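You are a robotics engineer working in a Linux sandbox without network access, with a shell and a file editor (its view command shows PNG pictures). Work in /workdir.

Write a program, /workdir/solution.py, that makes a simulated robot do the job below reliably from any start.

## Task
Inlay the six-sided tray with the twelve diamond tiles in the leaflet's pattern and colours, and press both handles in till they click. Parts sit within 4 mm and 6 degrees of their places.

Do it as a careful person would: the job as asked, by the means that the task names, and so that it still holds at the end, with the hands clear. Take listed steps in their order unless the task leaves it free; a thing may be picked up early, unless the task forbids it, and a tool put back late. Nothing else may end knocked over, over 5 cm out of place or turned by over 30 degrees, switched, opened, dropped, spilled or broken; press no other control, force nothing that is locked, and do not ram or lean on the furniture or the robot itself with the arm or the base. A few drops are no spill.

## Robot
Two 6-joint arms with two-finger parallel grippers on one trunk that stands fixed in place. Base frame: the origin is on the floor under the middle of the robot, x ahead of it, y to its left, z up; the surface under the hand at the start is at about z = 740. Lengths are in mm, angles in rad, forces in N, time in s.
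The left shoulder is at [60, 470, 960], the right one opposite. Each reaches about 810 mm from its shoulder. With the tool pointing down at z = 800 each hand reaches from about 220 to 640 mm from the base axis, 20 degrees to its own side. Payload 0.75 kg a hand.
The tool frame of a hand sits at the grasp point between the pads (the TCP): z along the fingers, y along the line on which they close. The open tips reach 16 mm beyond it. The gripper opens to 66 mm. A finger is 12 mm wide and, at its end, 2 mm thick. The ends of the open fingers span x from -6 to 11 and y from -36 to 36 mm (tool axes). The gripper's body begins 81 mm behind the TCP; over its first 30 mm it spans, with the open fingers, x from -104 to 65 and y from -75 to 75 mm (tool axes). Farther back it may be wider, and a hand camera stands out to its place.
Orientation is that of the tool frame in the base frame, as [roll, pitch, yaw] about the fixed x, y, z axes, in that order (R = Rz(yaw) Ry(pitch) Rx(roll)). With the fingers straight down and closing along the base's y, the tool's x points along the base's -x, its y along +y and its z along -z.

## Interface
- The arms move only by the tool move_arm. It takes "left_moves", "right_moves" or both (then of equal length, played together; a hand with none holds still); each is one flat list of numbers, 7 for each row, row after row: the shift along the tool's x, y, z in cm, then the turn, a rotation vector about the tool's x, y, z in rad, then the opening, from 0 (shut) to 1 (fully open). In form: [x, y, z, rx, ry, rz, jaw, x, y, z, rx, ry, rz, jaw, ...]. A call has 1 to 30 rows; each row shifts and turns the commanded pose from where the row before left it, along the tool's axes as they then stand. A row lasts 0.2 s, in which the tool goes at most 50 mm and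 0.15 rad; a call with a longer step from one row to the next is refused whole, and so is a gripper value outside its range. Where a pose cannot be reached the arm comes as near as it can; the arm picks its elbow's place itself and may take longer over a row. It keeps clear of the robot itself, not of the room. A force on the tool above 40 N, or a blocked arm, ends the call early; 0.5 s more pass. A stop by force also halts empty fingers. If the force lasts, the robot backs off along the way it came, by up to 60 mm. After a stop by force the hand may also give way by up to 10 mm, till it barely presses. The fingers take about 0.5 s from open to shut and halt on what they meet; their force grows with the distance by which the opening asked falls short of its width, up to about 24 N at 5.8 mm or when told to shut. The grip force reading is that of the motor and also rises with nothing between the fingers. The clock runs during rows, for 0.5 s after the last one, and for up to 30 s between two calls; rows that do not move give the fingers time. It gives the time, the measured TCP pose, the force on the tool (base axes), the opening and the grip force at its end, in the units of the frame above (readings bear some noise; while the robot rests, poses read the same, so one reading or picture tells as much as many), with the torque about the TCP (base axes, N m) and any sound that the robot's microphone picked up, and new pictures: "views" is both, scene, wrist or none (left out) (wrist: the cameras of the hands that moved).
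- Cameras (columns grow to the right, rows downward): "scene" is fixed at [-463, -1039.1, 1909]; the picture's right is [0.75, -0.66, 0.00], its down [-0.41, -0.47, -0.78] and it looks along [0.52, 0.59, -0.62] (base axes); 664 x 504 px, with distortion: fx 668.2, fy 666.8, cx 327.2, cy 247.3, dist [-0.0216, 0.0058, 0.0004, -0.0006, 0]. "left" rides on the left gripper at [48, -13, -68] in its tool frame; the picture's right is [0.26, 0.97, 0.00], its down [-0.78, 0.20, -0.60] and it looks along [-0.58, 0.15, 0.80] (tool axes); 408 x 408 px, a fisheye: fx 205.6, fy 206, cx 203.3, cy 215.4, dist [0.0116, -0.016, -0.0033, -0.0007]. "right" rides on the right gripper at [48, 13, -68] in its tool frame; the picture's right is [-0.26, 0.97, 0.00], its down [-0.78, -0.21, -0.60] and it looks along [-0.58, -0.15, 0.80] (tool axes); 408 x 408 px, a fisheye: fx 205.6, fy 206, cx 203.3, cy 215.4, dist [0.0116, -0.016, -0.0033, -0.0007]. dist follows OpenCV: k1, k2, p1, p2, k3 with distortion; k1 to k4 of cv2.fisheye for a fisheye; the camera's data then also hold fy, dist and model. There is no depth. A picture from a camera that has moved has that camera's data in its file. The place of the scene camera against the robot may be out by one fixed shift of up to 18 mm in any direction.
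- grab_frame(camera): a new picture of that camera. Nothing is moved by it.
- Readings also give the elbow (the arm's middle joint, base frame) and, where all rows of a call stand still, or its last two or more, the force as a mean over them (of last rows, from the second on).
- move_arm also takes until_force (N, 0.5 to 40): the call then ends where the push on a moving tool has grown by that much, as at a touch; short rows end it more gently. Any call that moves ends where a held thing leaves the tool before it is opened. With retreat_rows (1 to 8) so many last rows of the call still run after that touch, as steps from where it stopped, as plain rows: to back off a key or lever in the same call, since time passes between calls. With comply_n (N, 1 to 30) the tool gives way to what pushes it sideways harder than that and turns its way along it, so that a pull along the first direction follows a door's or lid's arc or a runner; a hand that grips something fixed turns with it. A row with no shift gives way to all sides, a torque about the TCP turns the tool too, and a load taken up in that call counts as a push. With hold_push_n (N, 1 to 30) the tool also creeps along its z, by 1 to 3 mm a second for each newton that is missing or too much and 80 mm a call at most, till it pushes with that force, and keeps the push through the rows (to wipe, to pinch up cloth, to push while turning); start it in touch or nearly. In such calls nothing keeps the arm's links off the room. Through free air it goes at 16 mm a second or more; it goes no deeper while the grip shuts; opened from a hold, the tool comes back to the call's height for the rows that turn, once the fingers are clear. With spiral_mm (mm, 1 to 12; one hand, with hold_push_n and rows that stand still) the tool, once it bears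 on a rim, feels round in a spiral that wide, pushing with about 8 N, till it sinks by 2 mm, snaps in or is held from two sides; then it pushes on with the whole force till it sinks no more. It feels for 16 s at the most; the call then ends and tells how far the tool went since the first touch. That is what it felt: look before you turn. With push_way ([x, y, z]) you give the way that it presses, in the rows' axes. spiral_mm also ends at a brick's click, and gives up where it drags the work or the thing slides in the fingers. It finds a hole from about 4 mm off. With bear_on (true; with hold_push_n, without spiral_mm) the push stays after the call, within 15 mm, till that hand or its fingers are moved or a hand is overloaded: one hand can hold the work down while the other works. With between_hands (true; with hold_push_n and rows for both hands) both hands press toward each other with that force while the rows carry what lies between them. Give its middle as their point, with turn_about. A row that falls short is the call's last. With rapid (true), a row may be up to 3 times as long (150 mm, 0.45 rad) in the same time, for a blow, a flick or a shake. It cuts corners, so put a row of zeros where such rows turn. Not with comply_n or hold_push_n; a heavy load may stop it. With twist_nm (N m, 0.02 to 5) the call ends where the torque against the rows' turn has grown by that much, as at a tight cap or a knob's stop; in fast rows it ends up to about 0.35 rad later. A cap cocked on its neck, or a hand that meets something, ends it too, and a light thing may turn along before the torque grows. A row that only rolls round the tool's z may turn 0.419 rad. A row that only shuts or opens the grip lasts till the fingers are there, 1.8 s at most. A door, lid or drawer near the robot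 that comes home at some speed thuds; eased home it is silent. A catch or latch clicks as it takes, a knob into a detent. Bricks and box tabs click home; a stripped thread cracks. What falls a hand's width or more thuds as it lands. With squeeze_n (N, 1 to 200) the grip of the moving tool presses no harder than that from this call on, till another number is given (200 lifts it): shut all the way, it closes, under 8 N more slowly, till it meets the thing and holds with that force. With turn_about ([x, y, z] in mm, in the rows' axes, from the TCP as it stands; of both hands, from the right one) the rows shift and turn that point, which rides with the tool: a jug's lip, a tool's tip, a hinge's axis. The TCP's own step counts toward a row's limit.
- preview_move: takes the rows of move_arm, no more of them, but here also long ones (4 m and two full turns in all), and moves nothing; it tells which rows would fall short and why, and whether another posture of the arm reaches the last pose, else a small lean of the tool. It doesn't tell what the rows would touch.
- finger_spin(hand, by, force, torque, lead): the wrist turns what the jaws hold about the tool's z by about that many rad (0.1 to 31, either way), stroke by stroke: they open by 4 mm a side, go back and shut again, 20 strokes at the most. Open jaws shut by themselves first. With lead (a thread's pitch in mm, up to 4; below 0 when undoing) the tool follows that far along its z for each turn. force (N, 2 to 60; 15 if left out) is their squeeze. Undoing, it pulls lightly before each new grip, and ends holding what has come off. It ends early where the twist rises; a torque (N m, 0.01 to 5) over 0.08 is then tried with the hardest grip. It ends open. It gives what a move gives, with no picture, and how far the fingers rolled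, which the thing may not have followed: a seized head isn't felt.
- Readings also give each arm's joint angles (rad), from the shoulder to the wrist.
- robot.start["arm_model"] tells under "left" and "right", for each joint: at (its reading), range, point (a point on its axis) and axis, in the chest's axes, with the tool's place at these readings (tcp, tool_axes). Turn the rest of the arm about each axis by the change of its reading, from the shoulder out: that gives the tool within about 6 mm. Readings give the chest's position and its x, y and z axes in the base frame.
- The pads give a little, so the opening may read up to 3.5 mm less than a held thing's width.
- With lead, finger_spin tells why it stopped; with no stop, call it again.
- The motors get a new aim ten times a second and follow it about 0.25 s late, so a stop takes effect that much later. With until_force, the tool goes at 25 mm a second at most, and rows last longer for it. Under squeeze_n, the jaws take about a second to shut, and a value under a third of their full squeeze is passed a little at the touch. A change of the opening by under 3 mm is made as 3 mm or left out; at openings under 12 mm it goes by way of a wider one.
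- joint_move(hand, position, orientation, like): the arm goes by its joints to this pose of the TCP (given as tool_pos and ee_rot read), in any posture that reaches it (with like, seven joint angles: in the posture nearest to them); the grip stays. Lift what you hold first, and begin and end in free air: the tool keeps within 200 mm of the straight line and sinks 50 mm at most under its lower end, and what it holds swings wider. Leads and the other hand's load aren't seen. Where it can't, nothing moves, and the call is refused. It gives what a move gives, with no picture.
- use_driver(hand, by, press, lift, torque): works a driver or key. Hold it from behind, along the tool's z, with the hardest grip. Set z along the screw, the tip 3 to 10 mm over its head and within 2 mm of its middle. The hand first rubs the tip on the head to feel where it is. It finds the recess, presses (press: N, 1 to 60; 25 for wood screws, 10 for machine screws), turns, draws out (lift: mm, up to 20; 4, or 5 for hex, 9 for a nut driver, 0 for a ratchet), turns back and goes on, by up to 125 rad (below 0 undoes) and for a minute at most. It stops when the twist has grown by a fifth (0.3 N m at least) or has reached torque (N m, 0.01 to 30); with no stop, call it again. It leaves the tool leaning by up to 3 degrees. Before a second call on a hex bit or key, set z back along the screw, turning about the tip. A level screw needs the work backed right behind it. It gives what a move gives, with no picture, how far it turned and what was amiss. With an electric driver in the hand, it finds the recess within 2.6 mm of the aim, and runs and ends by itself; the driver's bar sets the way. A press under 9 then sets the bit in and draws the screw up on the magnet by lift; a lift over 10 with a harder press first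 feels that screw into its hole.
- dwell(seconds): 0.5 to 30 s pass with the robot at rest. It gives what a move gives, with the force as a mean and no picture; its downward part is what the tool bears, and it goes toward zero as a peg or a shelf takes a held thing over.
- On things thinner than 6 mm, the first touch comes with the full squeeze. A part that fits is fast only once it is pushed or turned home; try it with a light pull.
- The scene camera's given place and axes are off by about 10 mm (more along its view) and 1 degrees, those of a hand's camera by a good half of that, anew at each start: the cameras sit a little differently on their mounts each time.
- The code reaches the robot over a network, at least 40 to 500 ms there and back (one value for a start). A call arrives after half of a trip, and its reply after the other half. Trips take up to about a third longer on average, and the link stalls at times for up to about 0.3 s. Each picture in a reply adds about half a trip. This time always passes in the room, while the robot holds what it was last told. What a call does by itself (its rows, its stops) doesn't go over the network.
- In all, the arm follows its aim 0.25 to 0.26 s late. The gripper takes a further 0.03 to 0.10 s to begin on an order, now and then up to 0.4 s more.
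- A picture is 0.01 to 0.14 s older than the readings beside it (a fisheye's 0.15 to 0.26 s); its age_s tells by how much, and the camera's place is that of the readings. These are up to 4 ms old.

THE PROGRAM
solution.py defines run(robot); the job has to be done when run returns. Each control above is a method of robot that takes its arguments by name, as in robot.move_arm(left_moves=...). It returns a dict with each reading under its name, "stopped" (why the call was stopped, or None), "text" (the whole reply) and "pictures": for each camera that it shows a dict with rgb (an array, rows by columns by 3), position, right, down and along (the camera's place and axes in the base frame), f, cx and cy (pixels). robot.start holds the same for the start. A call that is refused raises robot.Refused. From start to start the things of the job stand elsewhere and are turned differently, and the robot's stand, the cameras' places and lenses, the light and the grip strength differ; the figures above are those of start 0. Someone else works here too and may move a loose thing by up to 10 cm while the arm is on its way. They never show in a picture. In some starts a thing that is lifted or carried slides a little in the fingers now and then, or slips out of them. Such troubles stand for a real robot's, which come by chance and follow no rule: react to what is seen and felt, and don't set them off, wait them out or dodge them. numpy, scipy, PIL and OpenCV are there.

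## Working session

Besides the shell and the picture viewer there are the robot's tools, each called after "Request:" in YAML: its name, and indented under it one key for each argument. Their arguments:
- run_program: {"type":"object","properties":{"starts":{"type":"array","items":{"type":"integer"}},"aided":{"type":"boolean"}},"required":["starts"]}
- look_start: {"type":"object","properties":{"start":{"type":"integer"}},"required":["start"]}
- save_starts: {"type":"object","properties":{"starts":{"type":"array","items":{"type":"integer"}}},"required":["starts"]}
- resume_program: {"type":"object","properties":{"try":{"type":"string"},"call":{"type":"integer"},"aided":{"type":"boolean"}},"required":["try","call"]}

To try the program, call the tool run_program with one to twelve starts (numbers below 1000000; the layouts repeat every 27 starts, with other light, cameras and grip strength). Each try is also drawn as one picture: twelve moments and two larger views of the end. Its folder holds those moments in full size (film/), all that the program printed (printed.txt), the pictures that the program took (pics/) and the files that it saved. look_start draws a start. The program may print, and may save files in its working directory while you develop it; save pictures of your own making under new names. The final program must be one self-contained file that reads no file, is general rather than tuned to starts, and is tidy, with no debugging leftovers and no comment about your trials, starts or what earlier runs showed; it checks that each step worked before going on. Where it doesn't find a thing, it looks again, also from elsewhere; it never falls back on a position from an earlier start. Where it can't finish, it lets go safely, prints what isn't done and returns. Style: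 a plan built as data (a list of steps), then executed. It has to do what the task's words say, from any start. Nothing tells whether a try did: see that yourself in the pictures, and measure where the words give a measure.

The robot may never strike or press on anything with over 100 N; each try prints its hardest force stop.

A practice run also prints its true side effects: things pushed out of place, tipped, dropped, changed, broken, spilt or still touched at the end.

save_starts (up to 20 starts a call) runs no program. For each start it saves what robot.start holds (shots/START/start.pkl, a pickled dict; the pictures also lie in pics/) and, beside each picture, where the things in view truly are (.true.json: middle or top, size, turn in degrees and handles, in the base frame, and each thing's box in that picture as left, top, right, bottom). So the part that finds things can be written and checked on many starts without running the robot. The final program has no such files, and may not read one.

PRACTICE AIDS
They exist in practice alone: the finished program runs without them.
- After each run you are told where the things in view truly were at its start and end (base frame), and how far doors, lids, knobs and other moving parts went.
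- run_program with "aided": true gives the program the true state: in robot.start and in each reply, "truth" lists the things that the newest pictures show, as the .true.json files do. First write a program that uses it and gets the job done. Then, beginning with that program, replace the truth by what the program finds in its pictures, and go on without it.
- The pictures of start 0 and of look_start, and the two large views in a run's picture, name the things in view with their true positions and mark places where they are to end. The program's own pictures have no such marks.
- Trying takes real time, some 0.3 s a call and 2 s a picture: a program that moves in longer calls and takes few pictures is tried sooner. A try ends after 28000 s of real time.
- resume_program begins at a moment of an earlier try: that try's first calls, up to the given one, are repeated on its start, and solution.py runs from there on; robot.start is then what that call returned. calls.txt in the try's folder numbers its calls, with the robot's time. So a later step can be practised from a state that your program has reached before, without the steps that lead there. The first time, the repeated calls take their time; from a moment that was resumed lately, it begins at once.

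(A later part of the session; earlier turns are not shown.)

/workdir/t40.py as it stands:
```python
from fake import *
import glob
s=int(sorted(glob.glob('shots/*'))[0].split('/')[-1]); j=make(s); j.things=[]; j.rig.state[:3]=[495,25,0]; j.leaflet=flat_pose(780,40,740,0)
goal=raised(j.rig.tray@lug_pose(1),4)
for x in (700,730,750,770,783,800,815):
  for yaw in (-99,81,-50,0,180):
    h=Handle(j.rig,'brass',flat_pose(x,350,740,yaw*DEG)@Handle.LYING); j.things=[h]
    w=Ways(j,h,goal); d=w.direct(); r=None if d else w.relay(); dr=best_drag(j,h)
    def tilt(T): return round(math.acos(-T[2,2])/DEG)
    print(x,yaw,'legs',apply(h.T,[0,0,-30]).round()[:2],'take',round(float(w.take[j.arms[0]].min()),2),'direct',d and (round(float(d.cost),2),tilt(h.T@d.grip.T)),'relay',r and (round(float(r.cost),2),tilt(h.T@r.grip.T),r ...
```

```bash
cd /workdir && time python t40.py 2>&1 | cut -c1-200; grep -n "def within_reach" -A22 core.py; grep -n "def joint_room" -A12 core.py; grep -n "def reaches" -A6 core.py
```

```text
700 -99 legs [730. 345.] take 0.54 direct (1.21, 22) relay None drag (30, [703.0, 351.0, 766.0], 35)
700 81 legs [670. 355.] take 0.61 direct None relay (1.47, 30, 12.0) drag None
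700 -50 legs [723. 369.] take 0.66 direct (1.39, 33) relay None drag (28, [702.0, 351.0, 766.0], 20)
700 0 legs [700. 380.] take 0.64 direct None relay (1.53, 20, 12.0) drag None
700 180 legs [700. 320.] take 0.62 direct None relay (1.5, 20, 12.0) drag None
730 -99 legs [760. 345.] take 0.75 direct (1.47, 33) relay None drag (38, [731.0, 352.0, 765.0], 50)
730 81 legs [700. 355.] take 0.84 direct None relay (1.71, 30, 12.0) drag (38, [731.0, 352.0, 765.0], 35)
730 -50 legs [753. 369.] take 4.51 direct None relay (5.37, 33, 12.0) drag (38, [730.0, 351.0, 765.0], 50)
730 0 legs [730. 380.] take 0.97 direct None relay (1.85, 31, 12.0) drag (26, [693.0, 349.0, 766.0], 20)
730 180 legs [730. 320.] take 0.97 direct None relay (1.85, 30, 12.0) drag (26, [693.0, 349.0, 766.0], 20)
750 -99 legs [780. 345.] take 5.02 direct None relay None drag (38, [751.0, 352.0, 765.0], 50)
750 81 legs [720. 355.] take 2.28 direct None relay (3.15, 29, 13.8) drag (38, [751.0, 352.0, 765.0], 50)
750 -50 legs [773. 369.] take 4.93 direct None relay (5.8, 33, 12.0) drag (38, [741.0, 362.0, 765.0], 50)
750 0 legs [750. 380.] take 1.37 direct None relay (2.26, 31, 12.0) drag (32, [711.0, 350.0, 766.0], 50)
750 180 legs [750. 320.] take 1.37 direct None relay (2.25, 30, 12.0) drag (32, [711.0, 350.0, 766.0], 50)
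770 -99 legs [800. 345.] take inf direct None relay None drag (50, [768.0, 348.0, 764.0], 20)
770 81 legs [740. 355.] take 2.28 direct None relay (3.15, 39, 13.8) drag (50, [768.0, 348.0, 764.0], 20)
770 -50 legs [793. 369.] take 5.43 direct None relay (6.31, 37, 12.0) drag (38, [745.0, 382.0, 765.0], 50)
770 0 legs [770. 380.] take inf direct None relay None drag (38, [730.0, 350.0, 765.0], 50)
770 180 legs [770. 320.] take inf direct None relay None drag (38, [730.0, 350.0, 765.0], 50)
783 -99 legs [813. 345.] take inf direct None relay None drag (52, [775.0, 349.0, 763.0], 20)
783 81 legs [753. 355.] take 2.43 direct None relay (3.31, 39, 13.8) drag (52, [775.0, 349.0, 763.0], 20)
783 -50 legs [806. 369.] take inf direct None relay None drag (44, [756.0, 382.0, 764.0], 35)
783 0 legs [783. 380.] take inf direct None relay None drag (38, [743.0, 350.0, 765.0], 50)
783 180 legs [783. 320.] take inf direct None relay None drag (38, [743.0, 350.0, 765.0], 50)
800 -99 legs [830. 345.] take inf direct None relay None drag None
800 81 legs [770. 355.] take inf direct None relay None drag None
800 -50 legs [823. 369.] take inf direct None relay None drag (48, [773.0, 382.0, 764.0], 20)
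800 0 legs [800. 380.] take inf direct None relay None drag (44, [758.0, 350.0, 764.0], 35)
800 180 legs [800. 320.] take inf direct None relay None drag (44, [758.0, 350.0, 764.0], 35)
815 -99 legs [845. 345.] take inf direct None relay None drag None
815 81 legs [785. 355.] take inf direct None relay None drag None
815 -50 legs [838. 369.] take inf direct None relay None drag (52, [781.0, 383.0, 763.0], 35)
815 0 legs [815. 380.] take inf direct None relay None drag (50, [772.0, 350.0, 764.0], 20)
815 180 legs [815. 320.] take inf direct None relay None drag (50, [772.0, 350.0, 764.0], 20)
801:    def within_reach(self, T):
802-        """The pose, drawn toward the shoulder as far as the arm's length calls for."""
803-        inward = unit((shoulder(self.hand) - T[:3, 3]) * [1, 1, 0])
804-        poses = [shifted(T, distance * inward) for distance in range(0, 61, 3)]
805-        return poses[self.reaches(poses).argmax()]
806-
807-    def error_effect(self, point):
808-        """The nudge about a point that each of the arm's errors gives to what the hand carries."""
809-        def about(centre, axes):
810-            return np.block([[axes, np.cross(axes.T, point - centre).T], [np.zeros((3, 3)), axes]])
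811-        T = self.tool()
812-        at_hand = about(T[:3, 3], T[:3, :3])
813-        return np.hstack([jacobian(self.hand, self.q, point), at_hand, about(shoulder(self.hand), np.eye(3)), at_hand])
814-
815-    def lose_track(self):
816-        """After a stop the commanded pose can only be guessed."""
817-        self.command, self.effort, self.synced = forward(self.hand, self.q), np.zeros(6), False
818-
819-    def sync(self, T):
820-        """Goes to a pose in free air by a call that makes the commanded pose known."""
821-        q = self.solver()(T) - self.lag[:6]
822-        if joint_room(q) < -0.01:
823-            raise Trouble(f"a pose is beyond the {self.hand} arm's reach")
167:def joint_room(q):
168-    """How far (rad) postures are from the joints' ends, a stretched elbow and a straight wrist."""
169-    ends = np.minimum(q - JOINT_LOW, JOINT_HIGH - q).min(-1)
170-    return np.nan_to_num(np.min([ends, (q[..., 2] - 0.35) * 0.35, (q[..., 4] - 0.15) * 0.6], 0), nan=-1.0)
171-
172-
173-# ---------------------------------------------------------------- the things' shapes
174-
175-TABLE_TOP, BOARD_TOP, BOARD_HALF = 740.0, 755.0, (175.0, 430.0)
176-TRAY_ON_BOARD = 20.0                        # the tray's middle lies this far beyond the board's
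177-RIM_OUT, RIM_IN, RIM_TOP, FLOOR = 112.5, 97.7, 20.0, 8.0
178-LUG_HALF, LUG_OUT, LUG_TOP = 54.0, 136.8, 20.2
179-HOLE_X, HOLE_Y, HOLE_RADIUS = 36.0, 124.75, 3.25
798:    def reaches(self, poses):
799-        return joint_room(self.solver()(np.array(poses))) >= -0.01
800-
801-    def within_reach(self, T):
802-        """The pose, drawn toward the shoulder as far as the arm's length calls for."""
803-        inward = unit((shoulder(self.hand) - T[:3, 3]) * [1, 1, 0])
804-        poses = [shifted(T, distance * inward) for distance in range(0, 61, 3)]
real	0m43.075s
user	0m40.913s
sys	0m2.146s
```

```bash
cd /workdir && sed -n 2130,2496p core.py
```

```text
        self.haul(-AHEAD, self.rig.tray[0, 3] - BEST_PLACE)
        self.empty_hands()
        self.find_tray_again()
        self.survey()
        if self.rig.tray[0, 3] > NEAR_ENOUGH:
            raise Trouble("the board has not come near enough")

    def return_board(self):
        """Pushes the board back by the near ends of the tray's lugs."""
        if self.first_place is None or self.first_place[0] - self.rig.tray[0, 3] < 25:
            return
        self.line_up(lug_pushes, 0)
        self.haul(AHEAD, self.first_place[0] - self.rig.tray[0, 3] + STANDOFF + 6)
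        for arm in self.arms:
            arm.go(shifted(arm.tool(), (-12, 0, 45)), 15, via=[shifted(arm.tool(), (-12, 0, 5))])
        self.find_tray_again()
        if self.first_place[0] - self.rig.tray[0, 3] > 25:
            raise Trouble("the board has not gone back far enough")

    # ---- the tiles

    def lay_tile(self, slot):
        """Has a tile of the leaflet's colour lie well in this slot; an inner one needs its outer neighbours first."""
        for other in () if is_outer(slot) else neighbours_of(slot)[:2]:
            if not self.at_home(other):
                self.lay_tile(other)
        self.tidy_tray()
        if not self.at_home(slot):
            self.make_room(slot)
            self.set_tile(slot)
            self.tidy_tray()
        if not self.at_home(slot):
            raise Trouble("the tile does not lie flat in its slot")

    def laid(self, *without):
        """The poses, in the tray, of the tiles that lie in their slots."""
        return [thing.kept for thing in self.lying(*without) if thing.home in SLOTS]

    def entry(self, slot):
        return easiest_entry(slot, self.laid())

    def set_tile(self, slot):
        """Lowers a tile into its slot where it has most room, and pushes it outward against its neighbours."""
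        rig = self.rig
        carry = self.fetch(self.scheme[lie_of(slot)], raised(rig.tray @ slot_pose(slot), 8))
        arm, tile, turned = carry.arm, carry.thing, inv(rig.tray) @ carry.goal
        entry, _ = self.entry(slot)

        def hand_at(local, height):
            return raised(rig.tray @ twin_near(local, turned), height) @ arm.grip

        def lowest():
            return -apply(arm.grip, np.vstack(both_fingers(FINGER_END, TILE_WIDTH)))[:, 2].min()

        def sunk():
            return TILE_LEVEL + TILE_THICK - (inv(rig.tray) @ arm.tool() @ inv(arm.grip))[2, 3]

        def seat(miss):
            """Tells False if the tile rides up instead."""
            for turn in (0, 30, -30) if is_outer(slot) else (0, 0):
                way = (rig.tray[:3, :3] @ rot_z((slot + turn) * DEG))[:, 0]
                height = lowest() + 0.5 + np.clip(0.6 * miss[2], -1.5, 5)
                miss = arm.go(hand_at(slot_pose(slot, SEATED), height), 3, free=False, push=SEATING_FORCE * way)
                if sunk() < 1.2 or miss[:3] @ way < -4.5:
                    return False
            arm.go(arm.tool(), free=False)
            return True
        self.travel(arm, hand_at(entry, 50))
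        self.sight_tray(arm)
        arm.go(hand_at(entry, 24), 10)
        rode_up = False
        for attempt in range(8):
            aim = shifted(entry, 0.35 * (attempt // 2) * rot_z(2.4 * attempt)[0])
            self.look(arm)
            arm.go(hand_at(aim, 16), 6)
            miss = arm.go(hand_at(aim, lowest() - 0.5), 4, free=False)
            self.look(arm)
            if sunk() > max(2.0, 0.5 * (TILE_THICK - lowest())):
                if rode_up or seat(miss):
                    break
                rode_up = True
            arm.go(hand_at(entry, 24), 8, free=False, via=[raised(arm.tool(), 4)])
        else:
            raise Trouble("the tile does not go into its slot")
        self.let_go(arm)
        tile.T = rig.tray @ twin_near(entry if rode_up else slot_pose(slot, SEATED), turned)
        self.look_over(arm, tile)

    def look_over(self, arm, tile):
        """Takes the hand up from a tile in the tray and sees how that and its neighbours now lie."""
        self.back_off(arm, 50)
        arm.set_jaw(JAW_OPEN)
        view = self.sight_tray(arm)
        for other in self.lying(tile):
            if other.home in SLOTS and np.linalg.norm(other.place - tile.place) < 70:
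                self.refind(other, view)
        if not self.refind(tile, view) or room_about(tile.kept, self.laid(tile))[0] < -3.5:
            tile.home = None
            self.find_again(tile)
            self.note_homes()

    def sight_tray(self, arm):
        """A look that shows the tray, from where the hand is or else from a little way off."""
        here = arm.tool()
        inward = unit((self.rig.tray - here)[:3, 3] * [1, 1, 0])
        for aside in (None, 45, -45):
            if aside:
                arm.go(shifted(here, aside * inward + 25 * UP), 20)
            view = self.look(arm)
            if view.has_tray:
                return view
        raise Trouble("the tray cannot be made out")

    def shove(self, tile, slot, way=None):
        """Pushes a tile toward its slot's outer end with the shut fingers, by the side that suits best."""
        def lack():
            return (self.rig.tray @ slot_pose(slot, SEATED))[:3, 3] - tile.place
        shove = best_shove(self, tile, lack() * [1, 1, 0] if way is None else way)
        if shove is None or tile.shoves >= 8:
            return
        arm, T, way = shove
        tile.shoves += 1
        beside = inv(tile.T) @ T
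        arm.open()
        self.travel(arm, backed(T, 55))
        if not self.refind(tile, self.look(arm)):
            raise Trouble(f"a {tile} does not lie as it did")
        arm.set_jaw(0)
        T = tile.T @ beside
        for height in (22, 12):
            arm.go(raised(T, height), 10)
        if arm.go(T, 6, free=False)[2] > -4:
            T = shifted(T, (lack() @ way + STANDOFF) * way)
            arm.go(T, 2, free=False)
            arm.go(T, 2, free=False, push=SEATING_FORCE * way)
            arm.go(shifted(arm.tool(), -3 * way), 3, free=False)
        self.look_over(arm, tile)

    def tidy_tray(self):
        """Pushes the tiles that are nearly in their slots right into them."""
        for tile in self.tiles_in_tray():
            for _ in range(4):
                slot = self.slot_near(tile, 25, 30)
                if slot is None or is_inlaid(tile) or tile.home is None and Ways(self, tile).relay():
                    break
                self.shove(tile, slot)

    def make_room(self, slot):
        """Pushes the neighbours of a slot that is too narrow away from it, the worst first."""
        def outward(tile):
            normals = at_height(side_normals(outline_of(tile.kept)), 0)
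            return normals[np.argmax(normals @ (tile.kept - slot_pose(slot))[:3, 3])]
        tiles = [self.at_home(other) for other in neighbours_of(slot) if self.at_home(other)]
        for tile in sorted(tiles, key=lambda tile: outward(tile) @ (tile.kept - slot_pose(tile.home))[:3, 3]):
            if self.entry(slot)[1] < LEAST_SLACK and tile.home is not None:
                self.shove(tile, tile.home, self.rig.tray[:3, :3] @ outward(tile))

    def review_inlay(self):
        """Looks over the tiles in the tray, closely at any that seem amiss, and seeks afresh those that have gone."""
        doubtful, gone = [tile for tile in self.tiles_in_tray() if not self.burdens(tile)], []
        for arm, heading in itertools.product(self.arms, (-45, 0)):
            if doubtful:
                middle = apply(self.rig.tray, [-15, 15 * arm.side, RIM_TOP])
                view = self.look_at(arm, middle, 165, heading=heading * arm.side * DEG)
                doubtful = [tile for tile in doubtful
                            if not (view.has_tray and self.refind(tile, view) and is_inlaid(tile))]
        for tile in doubtful:
            arm = self.arm_near(tile.place)
            arm.open()
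            self.travel(arm, self.viewpoint(arm, tile.place, 140))
            if not self.refind(tile, self.sight_tray(arm)):
                gone.append(tile)
        for tile in gone:
            tile.home = None
        if gone:
            self.survey()

    def check_inlay(self):
        """Looks over the whole pattern and makes good what is amiss."""
        self.review_inlay()
        for slot in SLOTS:
            self.lay_tile(slot)
        if not all(is_inlaid(self.at_home(slot)) for slot in SLOTS):
            raise Trouble("a tile lies askew")

    # ---- the handles

    def fit_handle(self, hand):
        """Stands a handle in the lug on this hand's side and presses it in till it clicks."""
        if self.at_home(hand):
            return
        side = SIDE[hand]
        handle = next((thing for thing in self.things if isinstance(thing, Handle) and self.stands(thing, side)), None)
        if handle is None:
            carry = self.fetch("brass", raised(self.rig.tray @ lug_pose(side), 4))
            self.start_peg(carry, side)
            handle = carry.thing
        for _ in range(4):
            pegs = self.pegs_of(handle, side)
            if pegs[:, 2].max() < -4:
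                self.press_home(side)
                handle.T, handle.home = self.rig.tray @ lug_pose(side), hand
                return
            free = pegs[:, 2].argmax()
            self.sweep_peg(side, PEG_TIPS[free, 0], pegs[free, 1])
        raise Trouble("the handle's second peg does not drop into its hole")

    def stands(self, handle, side):
        """Whether a handle is upright on a lug, with both its pegs in or near their holes."""
        seat = twin_near(self.rig.tray @ lug_pose(side), handle.T)
        astray = apply(handle.T, PEG_TIPS) - apply(seat, PEG_TIPS)
        return handle.T[2, 2] > 0.9 and np.linalg.norm(astray[:, :2], axis=1).max() < 12

    def start_peg(self, carry, side):
        """Strokes the held handle's visible peg over its hole till it sinks in, and leaves the handle standing."""
        arm, rig = carry.arm, self.rig
        seat, end = twin_near(lug_pose(side), inv(rig.tray) @ carry.goal), np.sign(carry.grip.T[0, 0])
        tip, hole = PEG_TIPS[int(end > 0)], apply(seat, [end * HOLE_X, 0, -COLLAR_DEPTH])
        outward = unit((hole - apply(inv(rig.tray), shoulder(arm.hand))) * [1, 1, 0])

        def aim(along, across, height):
            at = hole + along * outward + across * np.cross(UP, outward) + height * UP
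            T = rig.tray @ pose(at, seat[:3, :3] @ rot_y(end * 4 * DEG)) @ pose(-tip) @ arm.grip
            if self.relief().clearance(T[None], hand_parts(20))[0] < height - 1:
                raise Trouble("the handle has turned too far in the fingers")
            return T
        self.travel(arm, raised(carry.goal @ carry.grip.T, 40))
        self.sight_tray(arm)
        for height in (22, 12):
            arm.go(aim(-2, 0, height), 10)
            self.look(arm)
        for across in (0, 0, 0, 0.8, -0.8, 0, 1.5, -1.5, 0, 0.8, -0.8, 0):
            arm.go(aim(-2.5, across, 7), 10)
            arm.go(aim(-2.5, across, 3), 5)
            arm.go(aim(2, across, -6), 1.5, free=False, via=[aim(-2.5, across, -4)])
            view = self.look(arm)
            eye, at = apply(inv(rig.tray), [view.T[:3, 3], apply(arm.load.T, tip)]) - hole
            to_surface = (eye - at) * at[2] / (at[2] - eye[2])
            if at[2] < -2.8 and np.linalg.norm(at[:2]) < 4:
                arm.go(aim(0, 0, -8), 2, free=False)
                self.let_go(arm)
                arm.go(raised(arm.tool() @ pose((0, 0, -40)), 45), 10, via=[arm.tool() @ pose((0, 0, -25))])
                return
            arm.grip = inv(shifted(arm.load.T, rig.tray[:3, :3] @ to_surface)) @ arm.tool()
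            arm.go(raised(arm.tool(), 6), 5, free=False)
        raise Trouble("the handle's peg does not find its hole")

    def pegs_of(self, handle, side):
        """Looks from two sides at a handle on its lug: where its pegs' tips are against their holes."""
        arm, place, views = self.arms[side < 0], apply(self.rig.tray @ lug_pose(side), -12 * UP), []
        arm.open()
        for manner in (dict(heading=-side * 80 * DEG, leans=(38, 30, 20)),
                       dict(heading=-side * 20 * DEG, aside=0.3 * side)):
            self.travel(arm, self.viewpoint(arm, place, 135, **manner))
            views.append(self.sight_tray(arm))
        seat = self.rig.tray @ lug_pose(side)
        starts = [seat, twin_near(handle.T, seat)]
        starts += [seat @ pose(tip, rot_z(yaw * DEG) @ rot_y(np.sign(tip[0]) * 7 * DEG)) @ pose(-tip)
                   for tip in PEG_TIPS for yaw in (-8, -3, 3, 8)]
        solids = self.hiding(handle, place)
        fit = max((handle.fit(views, T, spread(2, 4), solids=solids) for T in starts), key=lambda f: f.merit)
        handle.T = fit.T
        if not (handle.trusts(fit) and self.stands(handle, side)):
            raise Trouble("the handle does not stand on its lug")
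        return apply(inv(seat) @ fit.T, PEG_TIPS) - PEG_TIPS * [1, 1, 0] + COLLAR_DEPTH * UP

    def sweep_peg(self, side, x, astray):
        """Shoves the free leg of a standing handle sideways over its hole, into which it drops by its weight."""
        tray, over_hole = self.rig.tray, np.array([x, side * HOLE_Y, LUG_TOP + 5])
        arm, T = easiest([self.arms[side < 0]], [
            tray @ grip_pose(rot_x(-side * tilt * DEG) @ tool_axes(0, lean * DEG), over_hole, -UP, 0)
            for lean in range(0, 31, 5) for tilt in (0, 6)])
        over_leg, across = shifted(T, astray * tray[:3, 1]), math.copysign(1, astray) * tray[:3, 1]
        arm.open(36)
        self.travel(arm, raised(over_leg, 55))
        self.look(arm)
        arm.go(shifted(over_leg, 2 * across), 10, via=[raised(over_leg, 20)])
        arm.set_jaw(2 * COLLAR_RADIUS + 4)
        arm.go(shifted(T, 4 * across), 1.2, free=False, via=[shifted(T, -5.5 * across)])
        arm.set_jaw(36)
        arm.go(raised(T, 55), 15)

    def press_home(self, side):
        """Bears ever harder on the middle of a handle's bar with the shut fingers till a click is heard."""
        seat = self.rig.tray @ lug_pose(side)
        arm, T = easiest([self.arms[side < 0]], [
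            seat @ grip_pose(rot_y(-lean * DEG) @ tool_axes(-side * math.pi / 2, 0), BAR_RADIUS * UP, -UP, 0)
            for lean in range(0, 31, 5)])
        arm.open()
        self.travel(arm, raised(T, 50))
        self.look(arm)
        arm.set_jaw(0)
        arm.go(raised(T, 6), 6, via=[raised(T, 20)])
        clicks = self.rig.clicks
        for force in (0, 7, 13, 18, 21, 24, 27, 29, 31, 33, 35):
            miss = arm.go(T, 2, free=False, push=-force * UP)
            if self.rig.clicks > clicks or np.linalg.norm(miss[:3]) > 6 or arm.reading("wrist_force")[2] > 36:
                break
        arm.go(raised(T, 50), 12, free=False, via=[raised(T, 5)])
        if self.rig.clicks == clicks:
            raise Trouble("the handle has not clicked")


def is_inlaid(tile):
    """Whether a tile lies flat in its slot, with something to spare of what the task allows."""
    if tile is None or tile.home is None:
        return False
    miss = offset(twin_near(tile.kept, slot_pose(tile.home)), slot_pose(tile.home))
    return np.linalg.norm(miss[:2]) < 3.4 and abs(miss[2]) < 2.8 and np.linalg.norm(miss[3:]) < 5 * DEG


# ---------------------------------------------------------------- the plan

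Step = namedtuple("Step", "name skill arguments vital")
PLAN = [Step("find the tray and read the leaflet", "get_ready", (), True),
        Step("find the tiles and the handles", "survey", (), False),
        Step("bring the tray within reach", "draw_board", (), False),
        *[Step(f"lay the tile at {slot} degrees", "lay_tile", (slot,), False) for slot in SLOTS],
        Step("see that all the tiles lie in their places", "check_inlay", (), False),
        *[Step(f"press the {hand} handle in", "fit_handle", (hand,), False) for hand in HANDS],
        Step("see that the tiles still lie in their places", "check_inlay", (), False),
        Step("put the board back", "return_board", (), False),
        Step("take the hands clear", "stand_clear", (), False)]
RECOVERY = [Step("empty the hands", "empty_hands", (), True),
            Step("find the tray again", "find_tray_again", (), False),
            Step("find the loose things again", "survey", (), False),
            Step("look over the laid tiles", "review_inlay", (), False)]
ATTEMPTS, FAILED_RECOVERIES = 9, 3


def works(job, step):
    try:
        getattr(job, step.skill)(*step.arguments)
    except (Trouble, ArithmeticError, ValueError, cv2.error) as trouble:        # a bad picture can break a fit
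        print(f"{step.name}: {trouble}")
        for arm in job.arms:
            arm.shun()
        return False
    return True


def carry_out(job, step):
    """Tries a step till it has worked, and recovers from each setback; tells whether it did."""
    for arm in job.arms:
        arm.shunned.clear()
    failures = 0
    for _ in range(ATTEMPTS):
        if works(job, step):
            return True
        results = [any(works(job, remedy) for _ in range(3 if remedy.vital else 1))
                   for remedy in (RECOVERY[:1] if step.vital else RECOVERY)]
        failures = 0 if all(results) else failures + 1
        if failures == FAILED_RECOVERIES:
            break
    return False


def run(robot):
    job, undone = Job(robot), []
    for number, step in enumerate(PLAN):
        if not carry_out(job, step):
            undone += PLAN[number:] if step.vital else [step]
            if step.vital:
                break
        elif step.skill == "check_inlay":
            undone = [earlier for earlier in undone if earlier.skill not in ("lay_tile", "check_inlay")]
    print("Not done: " + "; ".join(step.name for step in undone) if undone else "Done.")
```

```bash
cd /workdir && sed -n 1,30p core.py; grep -n "#" core.py | cut -c1-170; grep -n "print(\|open(\|imwrite\|pickle\|truth" core.py | grep -v "arm.open\|def open\|self.open"; python -m pyflakes core.py 2>&1 | head; awk 'length>120' core.py | wc -l
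```

```text
"""Inlay the six-sided tray with twelve diamond tiles and press both handles in."""
import itertools
import math
from collections import namedtuple

import cv2
import numpy as np
from scipy.spatial.transform import Rotation

# ---------------------------------------------------------------- poses

HANDS = ("left", "right")
SIDE = {"left": 1.0, "right": -1.0}
AHEAD, UP = np.array([1.0, 0.0, 0.0]), np.array([0.0, 0.0, 1.0])
DEG = math.pi / 180


def unit(v):
    v = np.asarray(v, float)
    return v / (np.linalg.norm(v, axis=-1, keepdims=True) + 1e-12)


def rot(v):
    return cv2.Rodrigues(np.array(v, float))[0]


def rotvec(R):
    return Rotation.from_matrix(R).as_rotvec()


10:# ---------------------------------------------------------------- poses
117:# ---------------------------------------------------------------- arm
173:# ---------------------------------------------------------------- the things' shapes
176:TRAY_ON_BOARD = 20.0                        # the tray's middle lies this far beyond the board's
180:TILE_LONG, TILE_SHORT, TILE_THICK = 47.8, 27.6, 12.0      # half diagonals
228:# A row of an edge table: point, direction, way out of its face, outward normal of the wall
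229:# it belongs to, whether that wall has to show (1), be hidden (-1) or either (0), the sign of
230:# the step in brightness on the way out (0: any), and the number of the edge.
288:TILE_SOLID = prism(TILE_CORNERS, -TILE_THICK, 0)          # a tile's frame lies in its top face
289:TILE_HALO = prism(TILE_CORNERS * 1.25, -TILE_THICK, 2)    # within this the rim's inner edge cannot be told
291:# A handle's frame lies in the middle of its bar, x along the bar, the pegs pointing to -z.
342:# The hand, in tool axes. The frame's x is put through the middle of the fingertips.
392:# A slot of the pattern is named by its bearing from the tray's middle: the outer ones lie
393:# in the tray's corners, the inner ones make a star between them.
395:SLOTS = (60, -60, 180, 0, 120, -120, 30, -30, 90, -90, 150, -150)          # in the leaflet's order
429:# The leaflet's frame lies on the table under its middle, x away from the reader.
431:DRAWINGS = [(69.7, -126.2, 0.37, 0.38), (77.7, 25.1, 0.39, 0.47)]      # middle and scales, up the sheet and across
498:# ---------------------------------------------------------------- pictures and edge fitting
631:TONES = np.array([[0.58, 0.58, 0.58], [0.8, 0.8, -1.6], [0, 0, 0]])         # a step goes to lighter or to yellower
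726:# ---------------------------------------------------------------- driving the arms
731:# A joint rests off its command by its sag under load, and trails it by its friction.
734:JOINT_GIVE = np.array([14, 3.5, 5, 12.5, 11, 30]) / 1e6             # rad for each N mm
735:JOINT_SLACK = np.array([0.6, 0.8, 1.2, 1.5, 1.5, 3.0]) / 1000       # misses too small to chase
736:LAG_DOUBT = np.r_[np.array([2, 10, 8, 2, 3, 2]) / 1000, 0.4 * JOINT_TRAIL]      # of the sag and of the trail
737:SCATTER = np.r_[[0.5] * 3, [0.005] * 3]                             # each move ends so far off its command
739:# The errors of an arm's readings: of its joints, of the hand on the wrist, of the shoulder's
740:# place, and a remainder at the hand that holds only near the present posture.
760:        self.load, self.grip = None, None           # what the hand holds, and how
762:        self.shunned = []                           # poses at which the present step has met trouble
1020:# ---------------------------------------------------------------- finding things
1114:# The hand's pose in the thing's frame, the jaws' widths shut and open, a cost, and whether it serves to fit the thing.
1184:    SLIP = (6, 1, 5, 3, 14, 3)              # how it may shift and turn in the fingers, in tool axes
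1281:    GRIPS, CROSSING_COST = handle_grips(), 4        # one taken across makes the other change hands as well
1328:# ---------------------------------------------------------------- the work place
1330:LEAST_ROOM = 0.08                   # joint room that a planned pose has to leave
1331:# Points of the board's left half (and, mirrored, of its right half) to look at, and from how far.
1335:# The rounds of a search: the outlooks, and the middle and half sizes of the area, in the board's frame.
1407:    # ---- getting about
1452:    # ---- looking
1569:    # ---- finding the loose things
1679:# ---------------------------------------------------------------- choosing grips
1683:STANDOFF = 4.5                      # of the shut fingers from what they are about to push
1917:# ---------------------------------------------------------------- the work
1919:NEAR_ENOUGH, BEST_PLACE = 512.0, 475.0          # for the tray's middle, if the hands are to reach all of it
1920:SEATED, SEATING_FORCE = 0.9, 2.5                # how far outward of its slot's middle a tile bears on its neighbours
1922:LEAST_SLACK = 0.7                               # on each side of a tile that is to go into its slot
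1930:    # ---- taking up and putting down
2085:    # ---- the board
2149:    # ---- the tiles
2315:    # ---- the handles
2441:# ---------------------------------------------------------------- the plan
2463:    except (Trouble, ArithmeticError, ValueError, cv2.error) as trouble:        # a bad picture can break a fit
2464:        print(f"{step.name}: {trouble}")
2496:    print("Not done: " + "; ".join(step.name for step in undone) if undone else "Done.")
python3.13: No module named pyflakes
0
```

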